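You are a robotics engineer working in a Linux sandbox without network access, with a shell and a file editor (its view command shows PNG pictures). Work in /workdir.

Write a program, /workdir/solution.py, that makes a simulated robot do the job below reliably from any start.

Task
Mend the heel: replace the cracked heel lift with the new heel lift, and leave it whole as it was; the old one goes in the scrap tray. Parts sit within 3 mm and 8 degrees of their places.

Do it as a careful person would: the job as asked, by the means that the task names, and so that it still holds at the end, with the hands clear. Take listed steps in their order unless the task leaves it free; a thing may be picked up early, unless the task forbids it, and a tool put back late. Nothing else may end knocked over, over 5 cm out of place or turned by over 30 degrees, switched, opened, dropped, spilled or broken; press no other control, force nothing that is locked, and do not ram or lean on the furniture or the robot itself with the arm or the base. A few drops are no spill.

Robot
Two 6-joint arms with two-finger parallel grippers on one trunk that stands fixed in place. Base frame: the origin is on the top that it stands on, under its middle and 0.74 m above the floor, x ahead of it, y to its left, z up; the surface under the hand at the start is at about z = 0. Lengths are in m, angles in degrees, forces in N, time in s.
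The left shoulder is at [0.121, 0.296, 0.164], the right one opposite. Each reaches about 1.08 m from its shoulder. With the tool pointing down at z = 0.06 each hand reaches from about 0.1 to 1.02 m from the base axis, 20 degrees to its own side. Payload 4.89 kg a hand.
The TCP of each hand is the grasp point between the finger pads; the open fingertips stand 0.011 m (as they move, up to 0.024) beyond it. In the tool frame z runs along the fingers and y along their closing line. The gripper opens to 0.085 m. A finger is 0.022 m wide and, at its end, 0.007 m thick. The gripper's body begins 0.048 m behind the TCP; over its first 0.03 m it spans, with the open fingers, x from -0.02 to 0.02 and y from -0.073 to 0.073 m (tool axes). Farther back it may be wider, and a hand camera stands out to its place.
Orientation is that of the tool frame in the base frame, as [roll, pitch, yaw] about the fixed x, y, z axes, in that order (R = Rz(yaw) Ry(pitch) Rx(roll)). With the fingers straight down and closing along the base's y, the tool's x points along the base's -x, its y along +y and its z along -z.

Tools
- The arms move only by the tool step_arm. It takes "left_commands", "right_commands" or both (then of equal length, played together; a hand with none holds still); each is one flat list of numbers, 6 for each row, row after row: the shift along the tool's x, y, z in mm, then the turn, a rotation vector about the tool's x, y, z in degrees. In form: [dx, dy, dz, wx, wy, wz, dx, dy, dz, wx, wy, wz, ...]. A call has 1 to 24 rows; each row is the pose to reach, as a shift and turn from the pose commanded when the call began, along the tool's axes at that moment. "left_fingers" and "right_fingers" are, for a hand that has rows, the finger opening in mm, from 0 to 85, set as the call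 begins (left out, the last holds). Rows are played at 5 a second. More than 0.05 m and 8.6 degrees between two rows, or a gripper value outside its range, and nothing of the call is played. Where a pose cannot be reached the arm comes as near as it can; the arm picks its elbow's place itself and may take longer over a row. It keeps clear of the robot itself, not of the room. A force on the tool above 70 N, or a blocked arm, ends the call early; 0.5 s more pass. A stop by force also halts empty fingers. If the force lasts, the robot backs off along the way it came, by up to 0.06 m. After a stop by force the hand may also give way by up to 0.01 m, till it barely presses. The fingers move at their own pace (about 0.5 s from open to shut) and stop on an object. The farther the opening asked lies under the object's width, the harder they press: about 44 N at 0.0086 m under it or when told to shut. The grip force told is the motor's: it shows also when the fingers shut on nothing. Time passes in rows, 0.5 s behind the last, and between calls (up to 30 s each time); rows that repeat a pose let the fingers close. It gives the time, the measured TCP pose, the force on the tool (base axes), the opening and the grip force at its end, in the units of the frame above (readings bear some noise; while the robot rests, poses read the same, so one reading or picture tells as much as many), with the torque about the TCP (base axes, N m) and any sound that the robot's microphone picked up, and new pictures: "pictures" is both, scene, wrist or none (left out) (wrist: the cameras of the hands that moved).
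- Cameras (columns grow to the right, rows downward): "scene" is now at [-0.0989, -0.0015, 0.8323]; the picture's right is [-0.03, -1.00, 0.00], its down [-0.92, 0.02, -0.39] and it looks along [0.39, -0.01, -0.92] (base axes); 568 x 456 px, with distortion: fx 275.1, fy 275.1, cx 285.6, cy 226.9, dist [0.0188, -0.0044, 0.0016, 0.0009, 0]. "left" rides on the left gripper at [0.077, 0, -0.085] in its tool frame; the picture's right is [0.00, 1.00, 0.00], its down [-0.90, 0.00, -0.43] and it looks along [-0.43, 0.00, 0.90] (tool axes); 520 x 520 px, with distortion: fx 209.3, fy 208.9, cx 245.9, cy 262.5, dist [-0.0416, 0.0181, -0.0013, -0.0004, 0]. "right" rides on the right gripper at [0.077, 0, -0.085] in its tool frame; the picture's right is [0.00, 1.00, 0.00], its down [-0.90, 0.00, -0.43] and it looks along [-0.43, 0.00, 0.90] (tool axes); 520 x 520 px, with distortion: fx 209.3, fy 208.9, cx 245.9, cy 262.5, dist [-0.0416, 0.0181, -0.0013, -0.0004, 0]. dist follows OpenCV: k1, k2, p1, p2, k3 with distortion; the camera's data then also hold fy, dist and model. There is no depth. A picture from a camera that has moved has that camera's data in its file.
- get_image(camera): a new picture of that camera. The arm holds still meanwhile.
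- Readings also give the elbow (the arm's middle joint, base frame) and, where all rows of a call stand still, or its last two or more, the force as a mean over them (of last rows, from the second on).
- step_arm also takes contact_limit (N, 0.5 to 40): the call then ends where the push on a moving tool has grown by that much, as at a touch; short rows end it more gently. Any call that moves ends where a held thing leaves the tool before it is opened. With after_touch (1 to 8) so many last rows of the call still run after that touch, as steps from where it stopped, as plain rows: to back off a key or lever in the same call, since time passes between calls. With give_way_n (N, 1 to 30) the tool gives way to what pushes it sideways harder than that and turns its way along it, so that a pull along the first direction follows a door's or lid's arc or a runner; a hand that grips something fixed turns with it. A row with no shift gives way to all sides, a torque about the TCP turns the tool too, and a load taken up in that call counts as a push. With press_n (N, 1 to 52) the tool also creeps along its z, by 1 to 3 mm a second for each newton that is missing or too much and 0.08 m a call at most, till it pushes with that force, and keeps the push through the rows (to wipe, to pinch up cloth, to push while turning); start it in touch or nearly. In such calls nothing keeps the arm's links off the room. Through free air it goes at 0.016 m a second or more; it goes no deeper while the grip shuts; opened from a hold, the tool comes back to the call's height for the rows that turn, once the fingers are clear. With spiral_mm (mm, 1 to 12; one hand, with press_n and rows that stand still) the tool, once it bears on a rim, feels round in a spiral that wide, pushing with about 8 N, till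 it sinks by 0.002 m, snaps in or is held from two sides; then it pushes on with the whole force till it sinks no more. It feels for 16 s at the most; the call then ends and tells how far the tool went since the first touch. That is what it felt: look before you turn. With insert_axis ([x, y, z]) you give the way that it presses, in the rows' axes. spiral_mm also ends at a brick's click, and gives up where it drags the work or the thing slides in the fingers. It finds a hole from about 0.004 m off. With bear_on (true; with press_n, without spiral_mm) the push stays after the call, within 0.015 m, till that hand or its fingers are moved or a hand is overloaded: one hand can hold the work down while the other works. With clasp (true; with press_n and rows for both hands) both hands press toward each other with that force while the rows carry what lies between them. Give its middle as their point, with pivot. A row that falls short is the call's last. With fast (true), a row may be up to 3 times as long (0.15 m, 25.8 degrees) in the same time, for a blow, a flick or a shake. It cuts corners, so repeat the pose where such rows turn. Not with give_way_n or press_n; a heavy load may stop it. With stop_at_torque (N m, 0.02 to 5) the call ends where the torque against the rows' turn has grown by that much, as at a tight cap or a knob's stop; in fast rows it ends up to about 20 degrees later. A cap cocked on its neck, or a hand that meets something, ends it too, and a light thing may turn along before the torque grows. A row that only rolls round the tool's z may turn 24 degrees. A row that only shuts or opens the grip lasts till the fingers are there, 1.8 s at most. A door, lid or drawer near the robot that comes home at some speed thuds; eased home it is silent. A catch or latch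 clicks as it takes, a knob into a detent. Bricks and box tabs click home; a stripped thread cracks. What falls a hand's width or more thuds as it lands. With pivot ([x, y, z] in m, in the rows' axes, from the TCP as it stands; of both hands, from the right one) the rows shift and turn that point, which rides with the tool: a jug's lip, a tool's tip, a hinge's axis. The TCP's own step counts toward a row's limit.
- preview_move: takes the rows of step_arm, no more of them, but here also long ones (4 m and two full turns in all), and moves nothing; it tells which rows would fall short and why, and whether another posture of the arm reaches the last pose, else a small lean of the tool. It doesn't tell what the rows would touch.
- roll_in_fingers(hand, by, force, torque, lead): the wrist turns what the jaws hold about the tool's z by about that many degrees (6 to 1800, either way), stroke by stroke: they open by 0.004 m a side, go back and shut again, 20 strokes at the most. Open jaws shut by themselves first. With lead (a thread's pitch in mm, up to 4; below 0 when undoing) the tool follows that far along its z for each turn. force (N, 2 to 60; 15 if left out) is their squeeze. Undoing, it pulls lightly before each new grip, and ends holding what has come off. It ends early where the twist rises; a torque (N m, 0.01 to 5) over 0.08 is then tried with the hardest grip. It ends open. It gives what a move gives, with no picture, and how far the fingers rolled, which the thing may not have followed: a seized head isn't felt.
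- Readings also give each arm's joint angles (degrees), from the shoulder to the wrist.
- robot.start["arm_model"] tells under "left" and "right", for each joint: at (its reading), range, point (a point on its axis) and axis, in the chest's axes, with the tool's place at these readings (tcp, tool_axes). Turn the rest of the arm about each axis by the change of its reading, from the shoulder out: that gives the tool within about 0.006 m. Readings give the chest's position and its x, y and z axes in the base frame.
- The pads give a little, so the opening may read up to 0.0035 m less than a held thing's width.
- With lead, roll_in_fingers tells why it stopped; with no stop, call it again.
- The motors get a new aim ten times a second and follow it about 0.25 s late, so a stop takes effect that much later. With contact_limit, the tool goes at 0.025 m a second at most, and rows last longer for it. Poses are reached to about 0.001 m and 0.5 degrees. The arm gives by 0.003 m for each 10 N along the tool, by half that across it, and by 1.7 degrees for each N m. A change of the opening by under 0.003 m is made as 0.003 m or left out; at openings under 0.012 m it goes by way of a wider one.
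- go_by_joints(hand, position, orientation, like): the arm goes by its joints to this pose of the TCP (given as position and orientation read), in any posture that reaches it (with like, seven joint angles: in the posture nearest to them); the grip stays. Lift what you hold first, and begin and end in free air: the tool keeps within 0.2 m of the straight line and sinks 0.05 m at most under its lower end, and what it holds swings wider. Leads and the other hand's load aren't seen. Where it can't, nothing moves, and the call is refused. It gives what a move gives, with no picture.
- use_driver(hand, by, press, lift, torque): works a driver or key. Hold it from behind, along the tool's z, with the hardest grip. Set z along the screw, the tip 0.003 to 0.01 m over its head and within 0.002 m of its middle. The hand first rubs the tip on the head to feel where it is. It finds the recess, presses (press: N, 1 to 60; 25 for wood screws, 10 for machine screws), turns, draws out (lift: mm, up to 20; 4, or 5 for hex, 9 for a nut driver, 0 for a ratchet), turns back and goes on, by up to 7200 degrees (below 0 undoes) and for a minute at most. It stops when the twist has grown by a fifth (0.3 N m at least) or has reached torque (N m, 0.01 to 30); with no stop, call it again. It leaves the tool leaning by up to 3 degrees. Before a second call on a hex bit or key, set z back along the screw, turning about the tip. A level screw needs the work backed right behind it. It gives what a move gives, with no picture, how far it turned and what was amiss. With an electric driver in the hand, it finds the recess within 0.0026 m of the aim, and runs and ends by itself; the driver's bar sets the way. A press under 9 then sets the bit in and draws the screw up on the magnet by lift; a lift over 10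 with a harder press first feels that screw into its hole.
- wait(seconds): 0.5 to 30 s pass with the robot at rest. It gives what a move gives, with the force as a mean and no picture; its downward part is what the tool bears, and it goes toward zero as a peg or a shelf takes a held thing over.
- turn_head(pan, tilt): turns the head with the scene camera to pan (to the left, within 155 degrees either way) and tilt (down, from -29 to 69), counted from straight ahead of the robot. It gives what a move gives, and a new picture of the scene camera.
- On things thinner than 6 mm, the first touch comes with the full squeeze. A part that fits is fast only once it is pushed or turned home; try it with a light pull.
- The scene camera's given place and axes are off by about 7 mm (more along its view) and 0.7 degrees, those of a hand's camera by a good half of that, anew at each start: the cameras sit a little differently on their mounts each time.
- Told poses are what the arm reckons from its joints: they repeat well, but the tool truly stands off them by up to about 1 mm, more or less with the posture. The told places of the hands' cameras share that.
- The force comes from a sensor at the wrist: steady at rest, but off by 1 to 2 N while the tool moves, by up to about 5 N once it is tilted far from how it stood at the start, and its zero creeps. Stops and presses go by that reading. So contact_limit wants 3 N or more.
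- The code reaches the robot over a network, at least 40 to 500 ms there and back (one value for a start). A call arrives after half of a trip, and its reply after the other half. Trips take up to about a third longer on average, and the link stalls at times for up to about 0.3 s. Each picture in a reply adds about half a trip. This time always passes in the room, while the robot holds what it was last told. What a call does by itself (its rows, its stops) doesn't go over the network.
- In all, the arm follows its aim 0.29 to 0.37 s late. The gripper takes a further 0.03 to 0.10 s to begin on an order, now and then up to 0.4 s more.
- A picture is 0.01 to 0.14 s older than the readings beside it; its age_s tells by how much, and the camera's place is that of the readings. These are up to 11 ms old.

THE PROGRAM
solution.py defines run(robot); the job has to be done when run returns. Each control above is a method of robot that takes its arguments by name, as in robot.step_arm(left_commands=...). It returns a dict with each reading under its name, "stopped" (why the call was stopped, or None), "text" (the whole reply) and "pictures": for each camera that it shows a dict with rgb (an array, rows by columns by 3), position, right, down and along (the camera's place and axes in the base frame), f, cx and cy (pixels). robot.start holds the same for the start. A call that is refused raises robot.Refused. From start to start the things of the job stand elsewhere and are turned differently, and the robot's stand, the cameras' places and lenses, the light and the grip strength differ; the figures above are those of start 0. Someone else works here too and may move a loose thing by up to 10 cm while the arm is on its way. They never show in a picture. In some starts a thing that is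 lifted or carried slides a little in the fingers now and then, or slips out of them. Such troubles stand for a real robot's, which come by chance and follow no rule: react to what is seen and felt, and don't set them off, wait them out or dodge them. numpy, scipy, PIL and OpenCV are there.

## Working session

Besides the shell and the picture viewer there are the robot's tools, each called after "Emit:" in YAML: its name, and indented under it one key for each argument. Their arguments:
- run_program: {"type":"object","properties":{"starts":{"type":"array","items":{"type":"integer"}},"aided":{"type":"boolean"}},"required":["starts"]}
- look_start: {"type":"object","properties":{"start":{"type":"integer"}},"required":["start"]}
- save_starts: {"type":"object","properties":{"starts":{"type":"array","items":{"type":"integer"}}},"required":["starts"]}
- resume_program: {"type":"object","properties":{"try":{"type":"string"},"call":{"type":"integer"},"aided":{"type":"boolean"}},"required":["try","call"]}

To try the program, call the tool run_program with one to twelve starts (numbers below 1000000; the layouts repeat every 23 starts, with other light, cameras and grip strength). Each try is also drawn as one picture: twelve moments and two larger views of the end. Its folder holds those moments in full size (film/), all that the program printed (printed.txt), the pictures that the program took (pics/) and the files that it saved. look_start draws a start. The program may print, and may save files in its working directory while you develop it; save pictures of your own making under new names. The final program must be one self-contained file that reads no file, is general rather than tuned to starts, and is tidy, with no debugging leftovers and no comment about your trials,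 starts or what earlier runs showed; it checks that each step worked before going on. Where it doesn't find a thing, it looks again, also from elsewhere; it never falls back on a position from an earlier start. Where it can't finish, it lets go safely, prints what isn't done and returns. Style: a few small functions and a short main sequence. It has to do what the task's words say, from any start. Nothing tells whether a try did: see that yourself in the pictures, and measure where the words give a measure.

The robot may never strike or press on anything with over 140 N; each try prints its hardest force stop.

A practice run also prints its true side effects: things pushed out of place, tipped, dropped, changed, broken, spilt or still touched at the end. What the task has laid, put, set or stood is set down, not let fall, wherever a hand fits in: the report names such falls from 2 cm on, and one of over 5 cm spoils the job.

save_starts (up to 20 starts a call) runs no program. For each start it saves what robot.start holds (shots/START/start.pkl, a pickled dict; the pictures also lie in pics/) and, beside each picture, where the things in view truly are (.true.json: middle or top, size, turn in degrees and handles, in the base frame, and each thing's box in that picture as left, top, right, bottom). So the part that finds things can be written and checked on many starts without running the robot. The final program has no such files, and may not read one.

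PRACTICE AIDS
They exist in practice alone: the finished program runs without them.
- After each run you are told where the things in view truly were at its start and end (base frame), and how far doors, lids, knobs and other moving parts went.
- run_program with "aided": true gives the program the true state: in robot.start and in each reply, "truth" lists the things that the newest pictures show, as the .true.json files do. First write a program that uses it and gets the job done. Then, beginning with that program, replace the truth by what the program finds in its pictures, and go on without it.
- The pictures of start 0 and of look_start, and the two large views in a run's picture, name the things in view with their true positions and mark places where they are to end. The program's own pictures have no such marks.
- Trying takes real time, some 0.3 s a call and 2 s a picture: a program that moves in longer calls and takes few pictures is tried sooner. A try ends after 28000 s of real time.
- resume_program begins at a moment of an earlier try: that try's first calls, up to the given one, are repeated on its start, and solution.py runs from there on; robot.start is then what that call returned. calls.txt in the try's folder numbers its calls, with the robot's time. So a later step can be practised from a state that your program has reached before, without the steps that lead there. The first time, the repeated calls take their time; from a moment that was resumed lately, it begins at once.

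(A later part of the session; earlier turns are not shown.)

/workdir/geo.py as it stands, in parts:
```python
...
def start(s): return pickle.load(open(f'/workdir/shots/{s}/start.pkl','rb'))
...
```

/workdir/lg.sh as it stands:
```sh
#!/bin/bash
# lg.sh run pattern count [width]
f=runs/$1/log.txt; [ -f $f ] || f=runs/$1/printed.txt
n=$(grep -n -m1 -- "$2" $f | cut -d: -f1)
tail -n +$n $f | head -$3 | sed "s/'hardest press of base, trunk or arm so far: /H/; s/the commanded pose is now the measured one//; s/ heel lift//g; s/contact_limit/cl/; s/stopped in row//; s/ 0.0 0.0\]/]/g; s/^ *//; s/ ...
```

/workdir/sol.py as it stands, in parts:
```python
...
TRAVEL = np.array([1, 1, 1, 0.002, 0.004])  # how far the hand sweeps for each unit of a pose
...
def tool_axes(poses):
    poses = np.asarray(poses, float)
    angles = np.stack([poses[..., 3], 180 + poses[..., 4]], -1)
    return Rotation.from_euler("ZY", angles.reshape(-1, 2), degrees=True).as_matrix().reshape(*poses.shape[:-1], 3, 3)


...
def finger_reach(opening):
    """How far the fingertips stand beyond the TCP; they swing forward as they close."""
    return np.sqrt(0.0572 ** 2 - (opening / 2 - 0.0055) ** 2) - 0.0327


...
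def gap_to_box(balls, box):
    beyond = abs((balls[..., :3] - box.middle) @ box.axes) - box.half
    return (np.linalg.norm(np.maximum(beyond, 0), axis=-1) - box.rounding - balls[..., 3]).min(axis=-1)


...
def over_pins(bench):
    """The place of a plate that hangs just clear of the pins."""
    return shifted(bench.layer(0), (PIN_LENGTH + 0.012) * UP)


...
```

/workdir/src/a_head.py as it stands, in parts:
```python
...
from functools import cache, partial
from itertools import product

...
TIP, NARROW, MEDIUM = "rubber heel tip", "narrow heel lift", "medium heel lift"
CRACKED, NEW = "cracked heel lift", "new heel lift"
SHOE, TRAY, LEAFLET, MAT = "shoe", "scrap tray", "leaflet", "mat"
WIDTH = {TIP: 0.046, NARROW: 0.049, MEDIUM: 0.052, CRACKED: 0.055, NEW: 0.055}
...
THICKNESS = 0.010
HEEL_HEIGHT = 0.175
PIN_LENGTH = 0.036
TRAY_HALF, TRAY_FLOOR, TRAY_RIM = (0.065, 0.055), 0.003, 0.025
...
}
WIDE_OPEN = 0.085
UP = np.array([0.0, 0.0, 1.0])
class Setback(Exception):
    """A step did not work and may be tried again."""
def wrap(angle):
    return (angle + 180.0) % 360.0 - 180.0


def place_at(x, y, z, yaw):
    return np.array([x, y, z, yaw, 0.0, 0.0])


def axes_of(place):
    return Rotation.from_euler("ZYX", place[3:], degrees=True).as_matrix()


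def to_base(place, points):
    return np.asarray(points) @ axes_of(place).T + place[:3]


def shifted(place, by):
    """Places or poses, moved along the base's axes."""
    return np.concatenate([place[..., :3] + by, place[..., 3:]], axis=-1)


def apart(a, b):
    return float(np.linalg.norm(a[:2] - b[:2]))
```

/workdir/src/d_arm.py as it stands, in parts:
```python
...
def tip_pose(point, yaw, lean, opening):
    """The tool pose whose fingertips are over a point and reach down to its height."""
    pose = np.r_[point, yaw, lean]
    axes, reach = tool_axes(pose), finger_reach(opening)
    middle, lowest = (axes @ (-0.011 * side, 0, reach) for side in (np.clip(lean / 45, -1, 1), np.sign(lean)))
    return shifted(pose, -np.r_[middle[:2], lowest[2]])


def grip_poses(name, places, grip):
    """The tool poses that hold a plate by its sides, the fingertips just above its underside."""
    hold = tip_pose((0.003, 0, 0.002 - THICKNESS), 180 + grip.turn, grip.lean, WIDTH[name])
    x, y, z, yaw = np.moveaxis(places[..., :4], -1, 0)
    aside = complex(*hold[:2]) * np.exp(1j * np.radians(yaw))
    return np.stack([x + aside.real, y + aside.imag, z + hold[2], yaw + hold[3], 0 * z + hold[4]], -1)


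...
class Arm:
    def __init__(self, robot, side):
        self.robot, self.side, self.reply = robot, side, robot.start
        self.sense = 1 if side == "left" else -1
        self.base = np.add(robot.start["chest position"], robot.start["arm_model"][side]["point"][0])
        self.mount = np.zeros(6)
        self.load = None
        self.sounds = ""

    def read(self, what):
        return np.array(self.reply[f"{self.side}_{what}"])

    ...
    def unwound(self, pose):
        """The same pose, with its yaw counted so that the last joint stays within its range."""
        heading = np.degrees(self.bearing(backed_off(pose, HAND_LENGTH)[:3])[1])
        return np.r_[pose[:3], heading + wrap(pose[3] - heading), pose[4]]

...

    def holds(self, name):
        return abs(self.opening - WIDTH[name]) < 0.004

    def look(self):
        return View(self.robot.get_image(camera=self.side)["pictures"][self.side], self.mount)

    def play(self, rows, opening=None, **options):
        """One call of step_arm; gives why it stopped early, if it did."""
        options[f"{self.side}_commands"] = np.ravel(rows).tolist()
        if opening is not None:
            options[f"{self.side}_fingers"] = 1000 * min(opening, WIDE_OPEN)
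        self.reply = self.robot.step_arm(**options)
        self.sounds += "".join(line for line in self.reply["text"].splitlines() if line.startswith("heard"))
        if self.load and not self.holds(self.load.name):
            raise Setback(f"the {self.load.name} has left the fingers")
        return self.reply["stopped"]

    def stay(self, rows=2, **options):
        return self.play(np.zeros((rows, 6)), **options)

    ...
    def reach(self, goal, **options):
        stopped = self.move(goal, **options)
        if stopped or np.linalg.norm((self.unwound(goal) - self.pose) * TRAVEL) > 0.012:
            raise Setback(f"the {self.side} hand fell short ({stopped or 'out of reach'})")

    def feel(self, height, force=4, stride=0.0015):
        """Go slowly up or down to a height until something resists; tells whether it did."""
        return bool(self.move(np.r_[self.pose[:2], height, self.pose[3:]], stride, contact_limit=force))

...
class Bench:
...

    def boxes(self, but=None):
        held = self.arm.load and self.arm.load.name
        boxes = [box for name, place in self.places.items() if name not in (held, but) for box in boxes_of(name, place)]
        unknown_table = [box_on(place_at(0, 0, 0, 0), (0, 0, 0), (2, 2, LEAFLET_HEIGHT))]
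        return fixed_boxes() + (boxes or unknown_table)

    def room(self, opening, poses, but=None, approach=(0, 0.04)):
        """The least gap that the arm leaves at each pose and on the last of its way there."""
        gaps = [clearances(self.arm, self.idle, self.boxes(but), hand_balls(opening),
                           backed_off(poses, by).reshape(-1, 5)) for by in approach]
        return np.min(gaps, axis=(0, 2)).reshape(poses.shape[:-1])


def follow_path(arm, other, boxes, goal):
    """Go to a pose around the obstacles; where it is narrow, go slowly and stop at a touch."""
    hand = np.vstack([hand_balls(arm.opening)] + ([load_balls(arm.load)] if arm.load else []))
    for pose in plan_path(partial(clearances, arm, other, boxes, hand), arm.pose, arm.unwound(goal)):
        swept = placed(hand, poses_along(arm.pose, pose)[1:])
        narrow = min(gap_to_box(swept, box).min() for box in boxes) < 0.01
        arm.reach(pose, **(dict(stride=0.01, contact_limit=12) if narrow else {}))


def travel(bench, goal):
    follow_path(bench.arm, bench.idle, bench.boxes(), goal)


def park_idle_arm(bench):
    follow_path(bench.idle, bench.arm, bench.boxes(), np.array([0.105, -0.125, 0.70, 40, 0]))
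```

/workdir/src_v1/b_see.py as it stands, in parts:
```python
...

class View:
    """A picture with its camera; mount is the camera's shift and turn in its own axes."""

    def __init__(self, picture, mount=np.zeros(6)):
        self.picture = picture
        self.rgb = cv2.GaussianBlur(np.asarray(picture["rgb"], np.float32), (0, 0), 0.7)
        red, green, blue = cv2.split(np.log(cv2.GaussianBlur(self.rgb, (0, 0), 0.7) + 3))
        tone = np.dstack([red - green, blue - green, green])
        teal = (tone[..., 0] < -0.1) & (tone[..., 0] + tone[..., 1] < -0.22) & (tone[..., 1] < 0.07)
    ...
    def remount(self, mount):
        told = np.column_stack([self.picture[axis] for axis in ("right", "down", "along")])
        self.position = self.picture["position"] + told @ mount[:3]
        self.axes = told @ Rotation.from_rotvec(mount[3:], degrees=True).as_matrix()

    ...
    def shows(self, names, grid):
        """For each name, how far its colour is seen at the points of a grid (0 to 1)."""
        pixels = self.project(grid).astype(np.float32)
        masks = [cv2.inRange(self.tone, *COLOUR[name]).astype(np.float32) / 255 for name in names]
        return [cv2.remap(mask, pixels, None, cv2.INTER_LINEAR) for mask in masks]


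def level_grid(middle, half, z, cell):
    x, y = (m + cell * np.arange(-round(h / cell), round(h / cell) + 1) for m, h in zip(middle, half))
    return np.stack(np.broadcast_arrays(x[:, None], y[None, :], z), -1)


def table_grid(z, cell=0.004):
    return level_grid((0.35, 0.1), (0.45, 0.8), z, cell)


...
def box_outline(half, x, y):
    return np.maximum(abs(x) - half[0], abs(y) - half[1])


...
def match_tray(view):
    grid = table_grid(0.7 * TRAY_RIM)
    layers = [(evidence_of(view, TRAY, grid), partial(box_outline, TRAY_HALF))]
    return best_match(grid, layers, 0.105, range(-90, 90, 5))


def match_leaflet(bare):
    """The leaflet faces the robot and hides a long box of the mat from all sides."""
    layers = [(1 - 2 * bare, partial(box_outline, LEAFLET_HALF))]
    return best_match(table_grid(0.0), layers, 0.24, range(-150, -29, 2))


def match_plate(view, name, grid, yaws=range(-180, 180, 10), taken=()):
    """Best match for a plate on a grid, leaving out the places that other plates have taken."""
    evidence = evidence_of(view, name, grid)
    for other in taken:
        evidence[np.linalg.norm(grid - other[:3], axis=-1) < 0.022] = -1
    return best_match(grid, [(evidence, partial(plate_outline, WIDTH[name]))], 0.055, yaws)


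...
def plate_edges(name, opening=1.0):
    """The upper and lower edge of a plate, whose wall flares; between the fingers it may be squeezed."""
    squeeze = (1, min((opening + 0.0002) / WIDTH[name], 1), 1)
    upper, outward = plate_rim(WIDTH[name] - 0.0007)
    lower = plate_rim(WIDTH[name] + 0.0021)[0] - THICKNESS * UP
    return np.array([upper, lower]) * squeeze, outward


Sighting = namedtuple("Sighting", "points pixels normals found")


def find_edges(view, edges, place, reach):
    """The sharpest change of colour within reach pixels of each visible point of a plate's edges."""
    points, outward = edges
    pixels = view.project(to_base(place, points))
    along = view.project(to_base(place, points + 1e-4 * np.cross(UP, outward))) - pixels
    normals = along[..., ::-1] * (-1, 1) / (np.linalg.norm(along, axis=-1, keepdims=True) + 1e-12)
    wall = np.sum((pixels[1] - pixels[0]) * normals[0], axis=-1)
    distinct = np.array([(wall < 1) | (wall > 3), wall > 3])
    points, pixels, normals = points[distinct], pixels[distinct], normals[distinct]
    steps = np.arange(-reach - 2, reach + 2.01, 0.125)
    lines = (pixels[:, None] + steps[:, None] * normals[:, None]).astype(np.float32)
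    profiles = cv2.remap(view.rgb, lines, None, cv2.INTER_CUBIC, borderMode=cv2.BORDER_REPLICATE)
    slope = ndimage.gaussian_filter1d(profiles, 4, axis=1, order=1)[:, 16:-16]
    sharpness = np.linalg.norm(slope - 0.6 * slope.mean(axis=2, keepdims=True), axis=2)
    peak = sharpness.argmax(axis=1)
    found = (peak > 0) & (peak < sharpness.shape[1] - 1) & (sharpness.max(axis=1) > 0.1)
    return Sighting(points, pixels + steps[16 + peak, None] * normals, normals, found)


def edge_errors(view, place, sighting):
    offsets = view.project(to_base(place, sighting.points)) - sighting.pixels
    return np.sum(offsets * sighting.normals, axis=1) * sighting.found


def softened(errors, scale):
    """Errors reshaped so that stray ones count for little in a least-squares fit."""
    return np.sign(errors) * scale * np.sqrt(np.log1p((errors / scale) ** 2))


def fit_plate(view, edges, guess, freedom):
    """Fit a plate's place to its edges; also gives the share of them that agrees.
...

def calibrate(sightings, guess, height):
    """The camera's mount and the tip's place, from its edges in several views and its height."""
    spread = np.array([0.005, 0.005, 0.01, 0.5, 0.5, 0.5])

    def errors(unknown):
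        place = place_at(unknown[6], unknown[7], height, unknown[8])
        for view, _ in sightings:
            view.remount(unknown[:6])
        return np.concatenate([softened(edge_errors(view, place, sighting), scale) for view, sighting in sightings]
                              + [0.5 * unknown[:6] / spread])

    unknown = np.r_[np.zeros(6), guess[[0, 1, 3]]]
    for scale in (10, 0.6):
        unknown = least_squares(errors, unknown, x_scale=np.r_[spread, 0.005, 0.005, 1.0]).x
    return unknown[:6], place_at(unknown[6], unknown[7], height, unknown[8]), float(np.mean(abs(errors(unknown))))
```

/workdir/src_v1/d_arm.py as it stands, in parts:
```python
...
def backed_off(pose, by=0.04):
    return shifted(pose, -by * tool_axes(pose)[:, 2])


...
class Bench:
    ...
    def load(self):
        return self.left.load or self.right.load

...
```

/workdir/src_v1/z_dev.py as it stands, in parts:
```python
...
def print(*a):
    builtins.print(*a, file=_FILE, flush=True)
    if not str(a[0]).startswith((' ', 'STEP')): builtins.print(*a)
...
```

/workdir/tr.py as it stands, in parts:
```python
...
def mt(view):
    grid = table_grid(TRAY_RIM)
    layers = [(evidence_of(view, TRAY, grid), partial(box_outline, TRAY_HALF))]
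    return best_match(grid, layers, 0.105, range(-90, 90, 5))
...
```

```bash
cd /workdir; ./lg.sh 010_start7 "STEP set the rubber" 24; echo ...; ./lg.sh 010_start7 "STEP fit the narrow" 70
```

```text
STEP set the rubber heel tip aside
choose_grip rubber heel tip [230.1 160.6 174.8 -89.7] (G(l,0,0)) -> G(l,0,0) 
#29 l t=50.4 [230.6 157.3 217.2 90.5 0.0] F [0.0, 0.4, 0.1] o 0.0145  
#30 l t=52.1 [229.6 157.2 206.0 90.0 0.0] F [0.2, 0.5, 0.5] o 0.0597  
#31 l t=53.8 [229.9 157.3 189.3 90.5 0.1] F [0.3, -0.1, 0.1] o 0.0597 {cl: 8} 
#32 l t=55.6 [229.8 157.2 189.5 90.5 0.1] F [-0.3, 0.0, 1.0] o 0.0456  
#33 l t=58.5 [230.2 158.2 215.8 90.5 0.0] F [-0.2, 0.2, -0.6] o 0.0456  [IN [-3.  0. 19.] y-0 t0, heard: pop]
free_place G(l,0,0) -> [322.0 260.0 10.0 -89.5] 
#34 l t=60.2 [330.2 199.9 239.9 90.5 0.0] F [-0.4, 0.2, -0.1] o 0.0456  [IN [-3.  0. 19.] y-0 t0]
#35 l t=62.2 [321.9 256.7 64.4 90.4 0.0] F [0.0, 0.3, 0.1] o 0.0456  [IN [-2. -0. 19.] y-0 t0]
#36 l t=64.3 [322.8 256.5 35.0 90.5 0.0] F [0.3, 0.1, 0.5] o 0.0456 {cl: 5} [IN [-2. -0. 19.] y-0 t0]
#37 l t=67.0 [322.2 257.3 24.4 90.5 0.1] F [0.0, 0.3, 0.6] o 0.0456 {cl: 4} [IN [-3. -1. 19.] y-1 t0,  10 (left hand): TOUCH]
#38 l t=68.6 [322.2 257.3 24.4 90.5 0.1] F [-0.1, 0.2, 0.4] o 0.0556  
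#39 l t=70.3 [321.8 257.1 68.9 90.5 0.0] F [0.1, 0.1, -0.3] o 0.0556  
STEP set the narrow aside
choose_grip narrow [230.1 160.6 164.8 -89.7] (G(l,0,0)) -> G(l,0,0) 
#40 l t=72.3 [330.3 200.2 240.2 90.5 0.0] F [0.3, 0.5, 0.0] o 0.0556  
#41 l t=74.1 [229.9 158.4 216.0 90.3 -0.1] F [0.2, 0.4, -0.1] o 0.0556  
#42 l t=75.8 [230.2 157.4 206.5 90.0 -0.1] F [0.1, 0.4, 0.2] o 0.0627  
#43 l t=77.8 [230.2 157.4 178.0 90.3 0.1] F [0.5, 0.3, 0.4] o 0.0627 {cl: 8} 
#44 l t=79.7 [230.2 157.4 178.2 90.3 0.2] F [0.6, 0.2, 1.1] o 0.0488  
#45 l t=83.1 [230.1 157.4 215.8 90.3 0.2] F [0.3, 0.4, -0.5] o 0.0488  [IN [-3.  0. 18.] y-0 t0]
free_place G(l,0,0) -> [322.0 380.0 10.0 -89.7] 
#46 l t=84.9 [329.6 200.5 240.1 90.3 0.2] F [-0.2, 0.3, -0.1] o 0.0488  [IN [-3. -0. 18.] y-0 t0]
...
STEP fit the narrow
choose_grip narrow [322.0 380.0 10.0 -89.7] (G(l,0,0)) -> G(l,0,0) 
#198 l t=383.2 [228.9 157.2 215.9 90.0 -0.2] F [0.4, 0.6, 0.1] o 0.0615  
#199 l t=384.5 [200.2 199.7 239.3 90.0 -0.1] F [0.6, 0.3, 0.3] o 0.0615  
#200 l t=386.9 [321.3 377.2 63.3 90.4 0.1] F [0.3, 0.3, 0.4] o 0.0615  
#201 LOOK 32 {new: (230, 160, 140, -90.0, 0), med: (230, 160, 150, -90.0, 0), nar: (323, 379, 5, -90.0, 0), rub: (323, 260, 5, -90.0, 0), cra: (274, -117, 9, 105.0, 0)}
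sight_plate narrow -> [322.9 379.4 10.5 -89.5] 
#202 l t=388.3 [322.7 376.9 48.1 90.4 -0.0] F [0.4, 0.1, 0.8] o 0.0615  
#203 l t=390.2 [323.1 376.3 23.8 90.4 -0.1] F [0.4, 0.4, 0.6] o 0.0615 {cl: 8} 
#204 l t=392.0 [323.1 376.3 23.7 90.4 0.0] F [0.3, 0.4, 0.8] o 0.0488  
#205 l t=393.8 [322.9 376.1 67.1 90.4 0.0] F [0.4, 0.5, -0.2] o 0.0488  [IN [-3. -0. 18.] y1 t0]
#206 l t=396.3 [330.2 199.8 240.7 90.5 0.0] F [0.5, 0.6, 0.0] o 0.0488  [IN [-3.  0. 19.] y0 t0]
#207 l t=397.9 [230.4 157.4 217.4 90.5 -0.0] F [0.4, 0.1, 0.2] o 0.0488  [IN [-4. -1. 18.] y1 t0]
#208 LOOK 33 {new: (230, 160, 140, -90.0, 0), med: (230, 160, 150, -90.0, 0), nar: (230, 160, 199, -89.0, 0), rub: (323, 260, 5, -90.0, 0), cra: (274, -117, 9, 105.0, 0), scr: (268, -100, 13
sight_load [230.4 160.4 204.1 -89.7] -> [230.7 160.8 204.2 -89.1] 
#209 l t=399.7 [230.4 157.6 206.2 90.0 -0.0] F [0.6, 0.4, 0.6] o 0.0488 {cl: 8} [IN [-2.  0. 18.] y-0 t0]
#210 LOOK 34 {new: (230, 160, 140, -90.0, 0), med: (230, 160, 150, -90.0, 0), nar: (230, 160, 188, -90.0, 0), rub: (323, 260, 5, -90.0, 0), cra: (274, -117, 9, 105.0, 0), scr: (268, -100, 13
sight_load [230.8 161.0 193.0 -89.7] -> [230.5 160.9 193.1 -89.6] 
line_up narrow -> [229.9 157.3 205.9 89.9 -0.0] 
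#211 l t=401.2 [229.1 156.8 197.6 90.0 -0.0] F [0.7, 0.5, 0.5] o 0.0488  [IN [-3.  0. 19.] y0 t0]
#212 l t=404.5 [229.8 156.8 178.5 90.0 0.0] F [0.7, 0.1, 1.3] o 0.0488 {cl: 6} [IN [-3. -0. 18.] y0 t0,  13 (left hand): TOUCH]
#213 l t=406.1 [229.8 156.8 178.5 89.5 0.0] F [0.6, 0.4, 0.6] o 0.0585  
#214 l t=407.7 [229.2 157.3 223.1 89.5 0.0] F [0.3, 0.4, 0.2] o 0.0585  
STEP fit the rubber heel tip
choose_grip rubber heel tip [322.0 260.0 10.0 -89.5] (G(l,0,0)) -> G(l,0,0) 
#215 l t=408.8 [229.2 157.3 223.4 89.5 0.0] F [0.3, 0.4, 0.3] o 0.0585  
#216 l t=410.4 [330.5 200.2 240.3 90.0 0.1] F [0.2, 0.4, 0.4] o 0.0585  
#217 l t=412.5 [321.3 257.4 63.8 90.4 0.1] F [0.5, 0.3, 0.6] o 0.0585  
#218 LOOK 35 {new: (230, 160, 140, -90.0, 0), med: (230, 160, 150, -90.0, 0), nar: (230, 160, 160, -90.0, 0), rub: (323, 260, 5, -90.0, 0), cra: (274, -117, 9, 105.0, 0), scr: (268, -100, 13
sight_plate rubber heel tip -> [322.6 260.4 10.1 -88.9] 
#219 l t=413.9 [322.4 257.5 49.3 91.5 -0.0] F [0.5, 0.1, 0.6] o 0.0585  
#220 l t=415.9 [322.8 257.2 23.1 91.0 0.0] F [0.5, 0.4, 0.7] o 0.0585 {cl: 8} 
#221 l t=417.8 [322.7 257.2 23.3 91.0 0.1] F [0.2, 0.5, 1.8] o 0.044  
#222 l t=419.6 [322.3 257.2 67.1 91.0 0.0] F [0.5, 0.4, -0.1] o 0.044  [IN [-3.  0. 18.] y0 t0]
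#223 l t=421.7 [329.6 199.5 239.6 90.5 -0.2] F [0.3, 0.3, 0.2] o 0.044  [IN [-2. -0. 19.] y-1 t0]
#224 l t=423.3 [231.0 157.7 218.0 90.5 0.2] F [0.7, 0.1, 0.6] o 0.044  [IN [-2.  0. 18.] y-1 t0]
#225 LOOK 36 {new: (230, 160, 140, -90.0, 0), med: (230, 160, 150, -90.0, 0), nar: (230, 160, 160, -90.0, 0), rub: (231, 160, 200, -90.0, 0), cra: (274, -117, 9, 105.0, 0), scr: (268, -100, 
sight_load [231.0 160.7 204.2 -89.7] -> [231.4 161.7 203.8 -89.3] 
#226 l t=425.1 [229.9 156.0 207.0 90.1 0.1] F [0.4, 0.3, 0.7] o 0.0452 {cl: 8} [IN [-3. -0. 18.] y-0 t0]
#227 LOOK 37 {new: (230, 160, 140, -90.0, 0), med: (230, 160, 150, -90.0, 0), nar: (230, 160, 160, -90.0, 0), rub: (230, 159, 189, -90.0, 0), cra: (274, -117, 9, 105.0, 0), scr: (268, -100, 
sight_load [230.3 160.0 192.8 -89.7] -> [230.0 159.5 194.0 -89.8] 
line_up rubber heel tip -> [230.0 157.1 205.8 90.2 0.1] 
#228 l t=426.5 [229.1 157.8 198.2 90.1 0.0] F [0.6, 0.8, 0.4] o 0.0456  [IN [-3. -0. 18.] y-0 t0]
#229 l t=428.5 [229.8 157.7 189.7 90.1 0.1] F [0.5, 0.3, 1.1] o 0.0456 {cl: 6} [IN [-2. -0. 18.] y-0 t0,  7 (left hand): TOUCH]
#230 l t=430.2 [229.8 157.7 189.7 90.1 0.1] F [0.2, 0.6, 0.7] o 0.0556  
#231 l t=431.8 [229.7 157.8 234.5 90.1 0.1] F [0.7, 0.3, 0.0] o 0.0556  
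STEP press the rubber heel tip home
#232 l t=432.9 [230.1 160.3 224.6 90.6 0.1] F [0.2, 0.4, 0.6] o 0.0556  
#233 l t=434.3 [230.1 160.3 224.6 90.6 0.1] F [0.2, 0.1, 0.7] o 0.0151  
#234 l t=435.7 [230.1 160.2 213.2 90.1 0.0] F [0.5, 0.5, 0.8] o 0.0151 {cl: 8} 
#235 l t=439.7 [230.2 160.2 200.6 90.1 -0.4] F [0.5, 0.2, 1.6] o 0.0151 {cl: 4} [ 16 (left hand): TOUCH]
touch_top  -> 0.1761 
#236 l t=442.1 [230.5 160.1 199.3 90.0 -0.1] F [-3.0, 1.7, 35.2] o 0.0156 {press_n: 35} [heard: snap]
#237 l t=443.1 [229.8 160.7 200.1 90.1 -0.4] F [0.7, 0.6, 0.6] o 0.0151  
#238 l t=444.2 [229.8 160.9 225.2 90.6 0.1] F [0.3, 0.9, 0.2] o 0.0151  
#239 l t=445.4 [229.9 161.0 225.2 90.6 0.1] F [0.3, 0.6, 0.1] o 0.0151  
#240 l t=446.9 [230.7 160.6 212.9 90.6 0.1] F [0.4, 0.4, 1.0] o 0.0151 {cl: 8} 
#241 l t=451.0 [229.7 160.6 199.4 90.1 0.0] F [0.4, 0.6, 1.3] o 0.0151 {cl: 4} [ 17 (left hand): TOUCH]
touch_top  -> 0.1749 
#242 l t=452.2 [229.7 160.9 238.9 90.1 0.1] F [0.1, 0.7, 0.3] o 0.0151  
The heel is mended.
```

```bash
cd /workdir; python3 - <<'EOF'
import re
p='src/b_see.py'; s=open(p).read()
s=s.replace("grid = table_grid(0.7 * TRAY_RIM)","grid = table_grid(TRAY_RIM)")
i=s.index("def calibrate(")
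s=s[:i]+'''def best_fit(view, edges, guesses, freedom):
    return best_of(fit_plate(view, edges, guess, np.array(freedom)) for guess in guesses)


def calibrate(views, places, height):
    """The camera's mount and the tip's place, from its height and its place in each of several views."""
    edges, spread = plate_edges(TIP), np.array([0.004, 0.004, 0.008, 0.5, 0.5, 0.5])

    def tip(unknown):
        for view in views:
            view.remount(unknown[:6])
        return place_at(unknown[6], unknown[7], height, unknown[8])

    def errors(unknown):
        place = tip(unknown)
        return np.concatenate([edge_errors(view, place, sighting) for view, sighting in zip(views, sightings)])

    unknown = np.r_[np.zeros(6), places[-1][[0, 1, 3]]]
    for scale in (10, 1, 0.5):
        sightings = [find_edges(view, edges, place, 2) for view, place in zip(views, places)]
        unknown = least_squares(lambda u: np.r_[softened(errors(u), scale), u[:6] / spread],
                                unknown, x_scale=np.r_[spread, 0.005, 0.005, 1.0]).x
        places = [tip(unknown)] * len(views)
    if np.mean(abs(errors(unknown))) > 0.6:
        raise Setback("the views of the heel do not agree")
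    return unknown[:6], places[0]


'''
open(p,'w').write(s)

p='src/a_head.py'; s=open(p).read()
s=s.replace('''def apart(a, b):''','''def best_of(findings):
    """Of pairs of a score and a place, the one that scores highest."""
    return max(findings, key=lambda finding: finding[0])


def apart(a, b):''')
s=s.replace("WIDE_OPEN = 0.085","WIDE_OPEN, SHUT = 0.085, 0.015")
open(p,'w').write(s)

p='src/d_arm.py'; s=open(p).read()
s=s.replace('''    hold = tip_pose((0.003, 0, 0.002 - THICKNESS), 180 + grip.turn, grip.lean, WIDTH[name])''',
'''    toward_flat_end = 0 if grip.turn % 180 else 0.003
    hold = tip_pose((toward_flat_end, 0, 0.002 - THICKNESS), 180 + grip.turn, grip.lean, WIDTH[name])''')
s=s.replace('''        self.sounds = ""
''','''        self.sounds = ""
        self.haven = self.pose  # the last pose in free air
''')
s=s.replace('''    def holds(self, name):
        return abs(self.opening - WIDTH[name]) < 0.004
''','''    def has_lost_load(self):
        return self.load and self.opening < WIDTH[self.load.name] - 0.008
''')
s=s.replace("        if self.load and not self.holds(self.load.name):","        if self.has_lost_load():")
s=s.replace('''        arm.reach(pose, **(dict(stride=0.01, contact_limit=12) if narrow else {}))
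''','''        arm.reach(pose, **(dict(stride=0.01, contact_limit=12) if narrow else {}))
        arm.haven = pose
''')
s=s.replace('''    def boxes(self, but=None):''','''    def over_pins(self):
        """The place of a plate that hangs just clear of the pins."""
        return shifted(self.seat(NEW), (PIN_LENGTH + 0.012) * UP)

    def in_tray(self, place):
        tray = self.places[TRAY]
        x, y, z = (place[:3] - tray[:3]) @ axes_of(tray)
        return box_outline(TRAY_HALF, x, y) < -0.015 and z < 0

    def open_mat(self, name, places):
        """How far the mat is free for the named plate around each of the places."""
        grid, bare = table_grid(0.0), self.bare > 0.5
        for other in sorted(self.places.keys() - {SHOE, LEAFLET}, key=lambda other: other != name):
            radius = 0.085 if other == TRAY else 0.045
            bare[np.linalg.norm(grid - self.places[other][:3], axis=-1) < radius] = other == name
        cells = np.moveaxis(places[..., :2] - grid[0, 0, :2], -1, 0) / TABLE_CELL + 1
        return ndimage.map_coordinates(ndimage.distance_transform_edt(np.pad(bare, 1), TABLE_CELL), cells, order=1)

    def boxes(self, but=None):''')
open(p,'w').write(s)
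p='src/b_see.py'; s=open(p).read()
s=s.replace("def table_grid(z, cell=0.004):","def table_grid(z, cell=TABLE_CELL):")
s=s.replace("class View:","TABLE_CELL = 0.004\nSighting = namedtuple(\"Sighting\", \"points pixels normals found\")\n\n\nclass View:",1)
s=s.replace('''

Sighting = namedtuple("Sighting", "points pixels normals found")


def find_edges''','''

def find_edges''')
open(p,'w').write(s)
EOF
cat > src/e_find.py <<'EOF'
# ---------------------------------------------------------------- finding

TABLE_SPOTS = np.array([(0.42, 0.50), (0.40, 0.15), (0.40, -0.15), (0.20, -0.18), (0.22, 0.10)])
CAMERA = (0.077, 0, -0.085)
SURE, PLAUSIBLE = 0.78, 0.62  # scores of a sighting

# Where the rubber tip is to be in the tool frame, and the tool's turn, to see it from many sides.
HEEL_VIEWS = [((0.04, 0, 0.09), -140), ((0.02, 0, 0.04), -140), ((0.06, 0.08, 0.06), -70), ((0.11, 0, 0.06), -70),
              ((0.06, -0.08, 0.06), -70), ((0.03, 0.07, 0.06), 0), ((-0.05, 0, 0.15), 0), ((0, 0, 0.04), 0)]


def viewpoints(bench, spot):
    """Poses from which the hand's camera faces a spot; open views and short ways come first."""
    def cost(pose):
        camera = pose[:3] + tool_axes(pose) @ CAMERA
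        line_of_sight = np.linspace(np.r_[spot[:2], 0, 0.04], np.r_[camera, 0], 25)[6:]
        hidden = min(gap_to_box(line_of_sight, box) for box in boxes) < 0
        return hidden + pose[2] + np.linalg.norm((pose - arm.pose) * TRAVEL)

    arm, boxes = bench.arm, bench.boxes()
    above = [np.r_[spot[:2], z, arm.pose[3] + turn, 0] for z in (0.24, 0.34) for turn in range(0, 360, 45)]
    poses = np.array([arm.unwound(shifted(pose, by * tool_axes(pose)[:, 0])) for pose in above for by in (0, 0.08)])
    return sorted(poses[bench.room(WIDE_OPEN, poses) > 0.025], key=cost)


def look_around(bench, spots, each=1):
    """Yield views of the given spots from above, noting where the mat is bare."""
    for spot in spots:
        for pose in viewpoints(bench, spot)[:4 * each:4]:
            travel(bench, pose)
            view = bench.arm.look()
            bench.bare = np.maximum(bench.bare, view.shows([MAT], table_grid(0.0))[0])
            yield view


def survey(bench):
    """Find the shoe and the leaflet, and see roughly where the tray and the new lift lie."""
    park_idle_arm(bench)
    views = [*map(View, bench.robot.start["pictures"].values()), *look_around(bench, TABLE_SPOTS)]
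    match_new = partial(match_plate, name=NEW, grid=table_grid(THICKNESS / 2))
    matches = {SHOE: best_of(map(match_shoe, views)), TRAY: best_of(map(match_tray, views)),
               NEW: best_of(map(match_new, views)), LEAFLET: match_leaflet(bench.bare)}
    if matches[SHOE][0] < PLAUSIBLE:
        raise Setback(f"the {SHOE} is not seen")
    bench.places = {name: place for name, (_, place) in matches.items()}
    bench.lost = {TRAY, NEW}


def sight_tip(view, near):
    """The rubber tip's place on the heel as this view has it, or None."""
    grid = level_grid(near[:2], (0.06, 0.06), HEEL_HEIGHT - 0.003, 0.001)
    blob = match_plate(view, TIP, grid, near[3] + np.arange(-12, 13, 3))[1]
    guesses = [shifted(blob, rise * UP) for rise in (0, 0.003, 0.006)]
    share, place = best_fit(view, plate_edges(TIP), guesses, (0.01, 0.01, 0.01, 10, 0, 0))
    return place if share > 0.7 else None


def touch_top(bench):
    """Bring the shut fingertips down on the rubber tip; gives the height at which they meet it."""
    arm, top = bench.arm, bench.places[SHOE]
    pose = tip_pose(top[:3], top[3] + 180, 0, SHUT)
    travel(bench, backed_off(pose, 0.025))
    arm.stay(opening=SHUT)
    arm.reach(backed_off(pose, 0.012), stride=0.005, contact_limit=8)
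    if not arm.feel(pose[2] - 0.009, stride=0.001):
        raise Setback("the top of the heel is not felt")
    return arm.pose[2] - finger_reach(SHUT)


def gauge_heel(bench):
    """Measure the heel's place from several sides, and with it how the hand's camera sits."""
    arm, views, places = bench.arm, [], []
    arm.stay(1, opening=WIDE_OPEN)
    for offset, turn in HEEL_VIEWS:
        heel = bench.places[SHOE]
        pose = np.r_[heel[:2], HEEL_HEIGHT, heel[3] + 180 + turn, 0]
        pose = shifted(pose, -tool_axes(pose) @ offset)
        if bench.room(WIDE_OPEN, pose) < 0.015:
            continue
        travel(bench, pose)
        view = arm.look()
        place = sight_tip(view, heel)
        if place is not None:
            views.append(view)
            places.append(place)
            bench.places[SHOE] = place_at(*np.median(places, axis=0)[:2], HEEL_HEIGHT, place[3])
    if len(views) < 5:
        raise Setback(f"the {TIP} is not seen from enough sides")
    arm.mount, bench.places[SHOE] = calibrate(views, places, touch_top(bench))
    bench.places.update({name: bench.seat(name) for name in (TIP, NARROW, MEDIUM, CRACKED)})


def on_heel(place):
    return place[2] > HEEL_HEIGHT / 2


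def sight_lying(bench, view, name, grid):
    """Score and place of a plate that lies on the mat or in the tray, within a grid."""
    taken = [bench.places[other] for other in WIDTH.keys() - bench.lost - {name}]
    score, blob = match_plate(view, name, grid, taken=taken)
    height = THICKNESS + TRAY_FLOOR * bench.in_tray(blob)
    guesses = [place_at(*blob[:2], height, blob[3] + turn) for turn in (0, 90, 180, 270)]
    share, place = best_fit(view, plate_edges(name), guesses, (0.01, 0.01, 0, 20, 0, 0))
    return min(2 * score, (score + share) / 2), place


def sight_on_pins(bench, view, name):
    """Score and place of a plate that is somewhere on the pins."""
    seat = bench.seat(name)
    guesses = [shifted(seat, rise * UP) for rise in np.arange(0, bench.over_pins()[2] - seat[2] - 0.01, 0.004)]
    share, place = best_fit(view, plate_edges(name), guesses, (0.002, 0.002, 0.004, 2, 0, 0))
    score = view.shows([name], level_grid(place[:2], (0.015, 0.015), place[2], 0.002))[0].mean()
    return min(2 * score, share - 0.1), place


def sight_anywhere(bench, view, name):
    if name == TRAY:
        return match_tray(view)
    lying = sight_lying(bench, view, name, table_grid(THICKNESS / 2, 0.003))
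    return best_of([lying, sight_on_pins(bench, view, name)]) if on_heel(bench.places[name]) else lying


def locate(bench, name):
    """A thing's place. A lost one is looked for where it last was, then all over the table."""
    if name in bench.lost:
        last = bench.places[name]
        found = (PLAUSIBLE, last if on_heel(last) else None)
        elsewhere = sorted(TABLE_SPOTS, key=partial(apart, last))
        for view in chain(look_around(bench, [last], each=2), look_around(bench, elsewhere)):
            found = best_of([found, sight_anywhere(bench, view, name)])
            if found[0] > SURE:
                break
        if found[1] is None:
            raise Setback(f"the {name} is not seen")
        bench.places[name] = found[1]
        bench.lost.discard(name)
    return bench.places[name]


def still_there(bench, name):
    """Look at a loose thing from close by; tells whether it is where it was expected."""
    expected, view = bench.places[name], bench.arm.look()
    if name == TRAY:
        score, place = match_tray(view)
        unmoved = score > 0.4 and apart(place, expected) < 0.007 and abs(wrap(2 * (place[3] - expected[3]))) < 15
    else:
        grid = level_grid(expected[:2], (0.15, 0.15), expected[2] - THICKNESS / 2, 0.0015)
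        score, place = sight_lying(bench, view, name, grid)
        unmoved = score > PLAUSIBLE and apart(place, expected) < 0.005 and abs(wrap(place[3] - expected[3])) < 6
    if unmoved or score > SURE:
        bench.places[name] = place
    else:
        bench.lost.add(name)
    return unmoved


def sight_load(arm, expected):
    """The place of the held plate, which may have slid along the pads or tipped between them."""
    guesses = [np.r_[to_base(expected, (along, 0, 0)), expected[3:]] for along in np.linspace(-0.009, 0.009, 7)]
    edges = plate_edges(arm.load.name, arm.opening)
    share, place = best_fit(arm.look(), edges, guesses, (0.01, 0.002, 0.003, 2, 5, 0))
    if abs(place[4] - arm.pose[4]) < 3.5:
        place[4] = arm.pose[4]
    return place if share > 0.75 else None


EOF
sed -i 's/^from itertools import product/from itertools import chain, product/' src/a_head.py
python3 - <<'EOF'
import numpy as np
from scipy.spatial.transform import Rotation
# relation between tool lean and held plate pitch
T0=Rotation.from_euler("ZY",[180,180],degrees=True); T1=Rotation.from_euler("ZY",[180,185],degrees=True)
print((T1*T0.inv()).as_euler("ZYX",degrees=True))
EOF
```

```text
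[ 2.68026896e-17 -5.00000000e+00 -6.13882519e-16]
```

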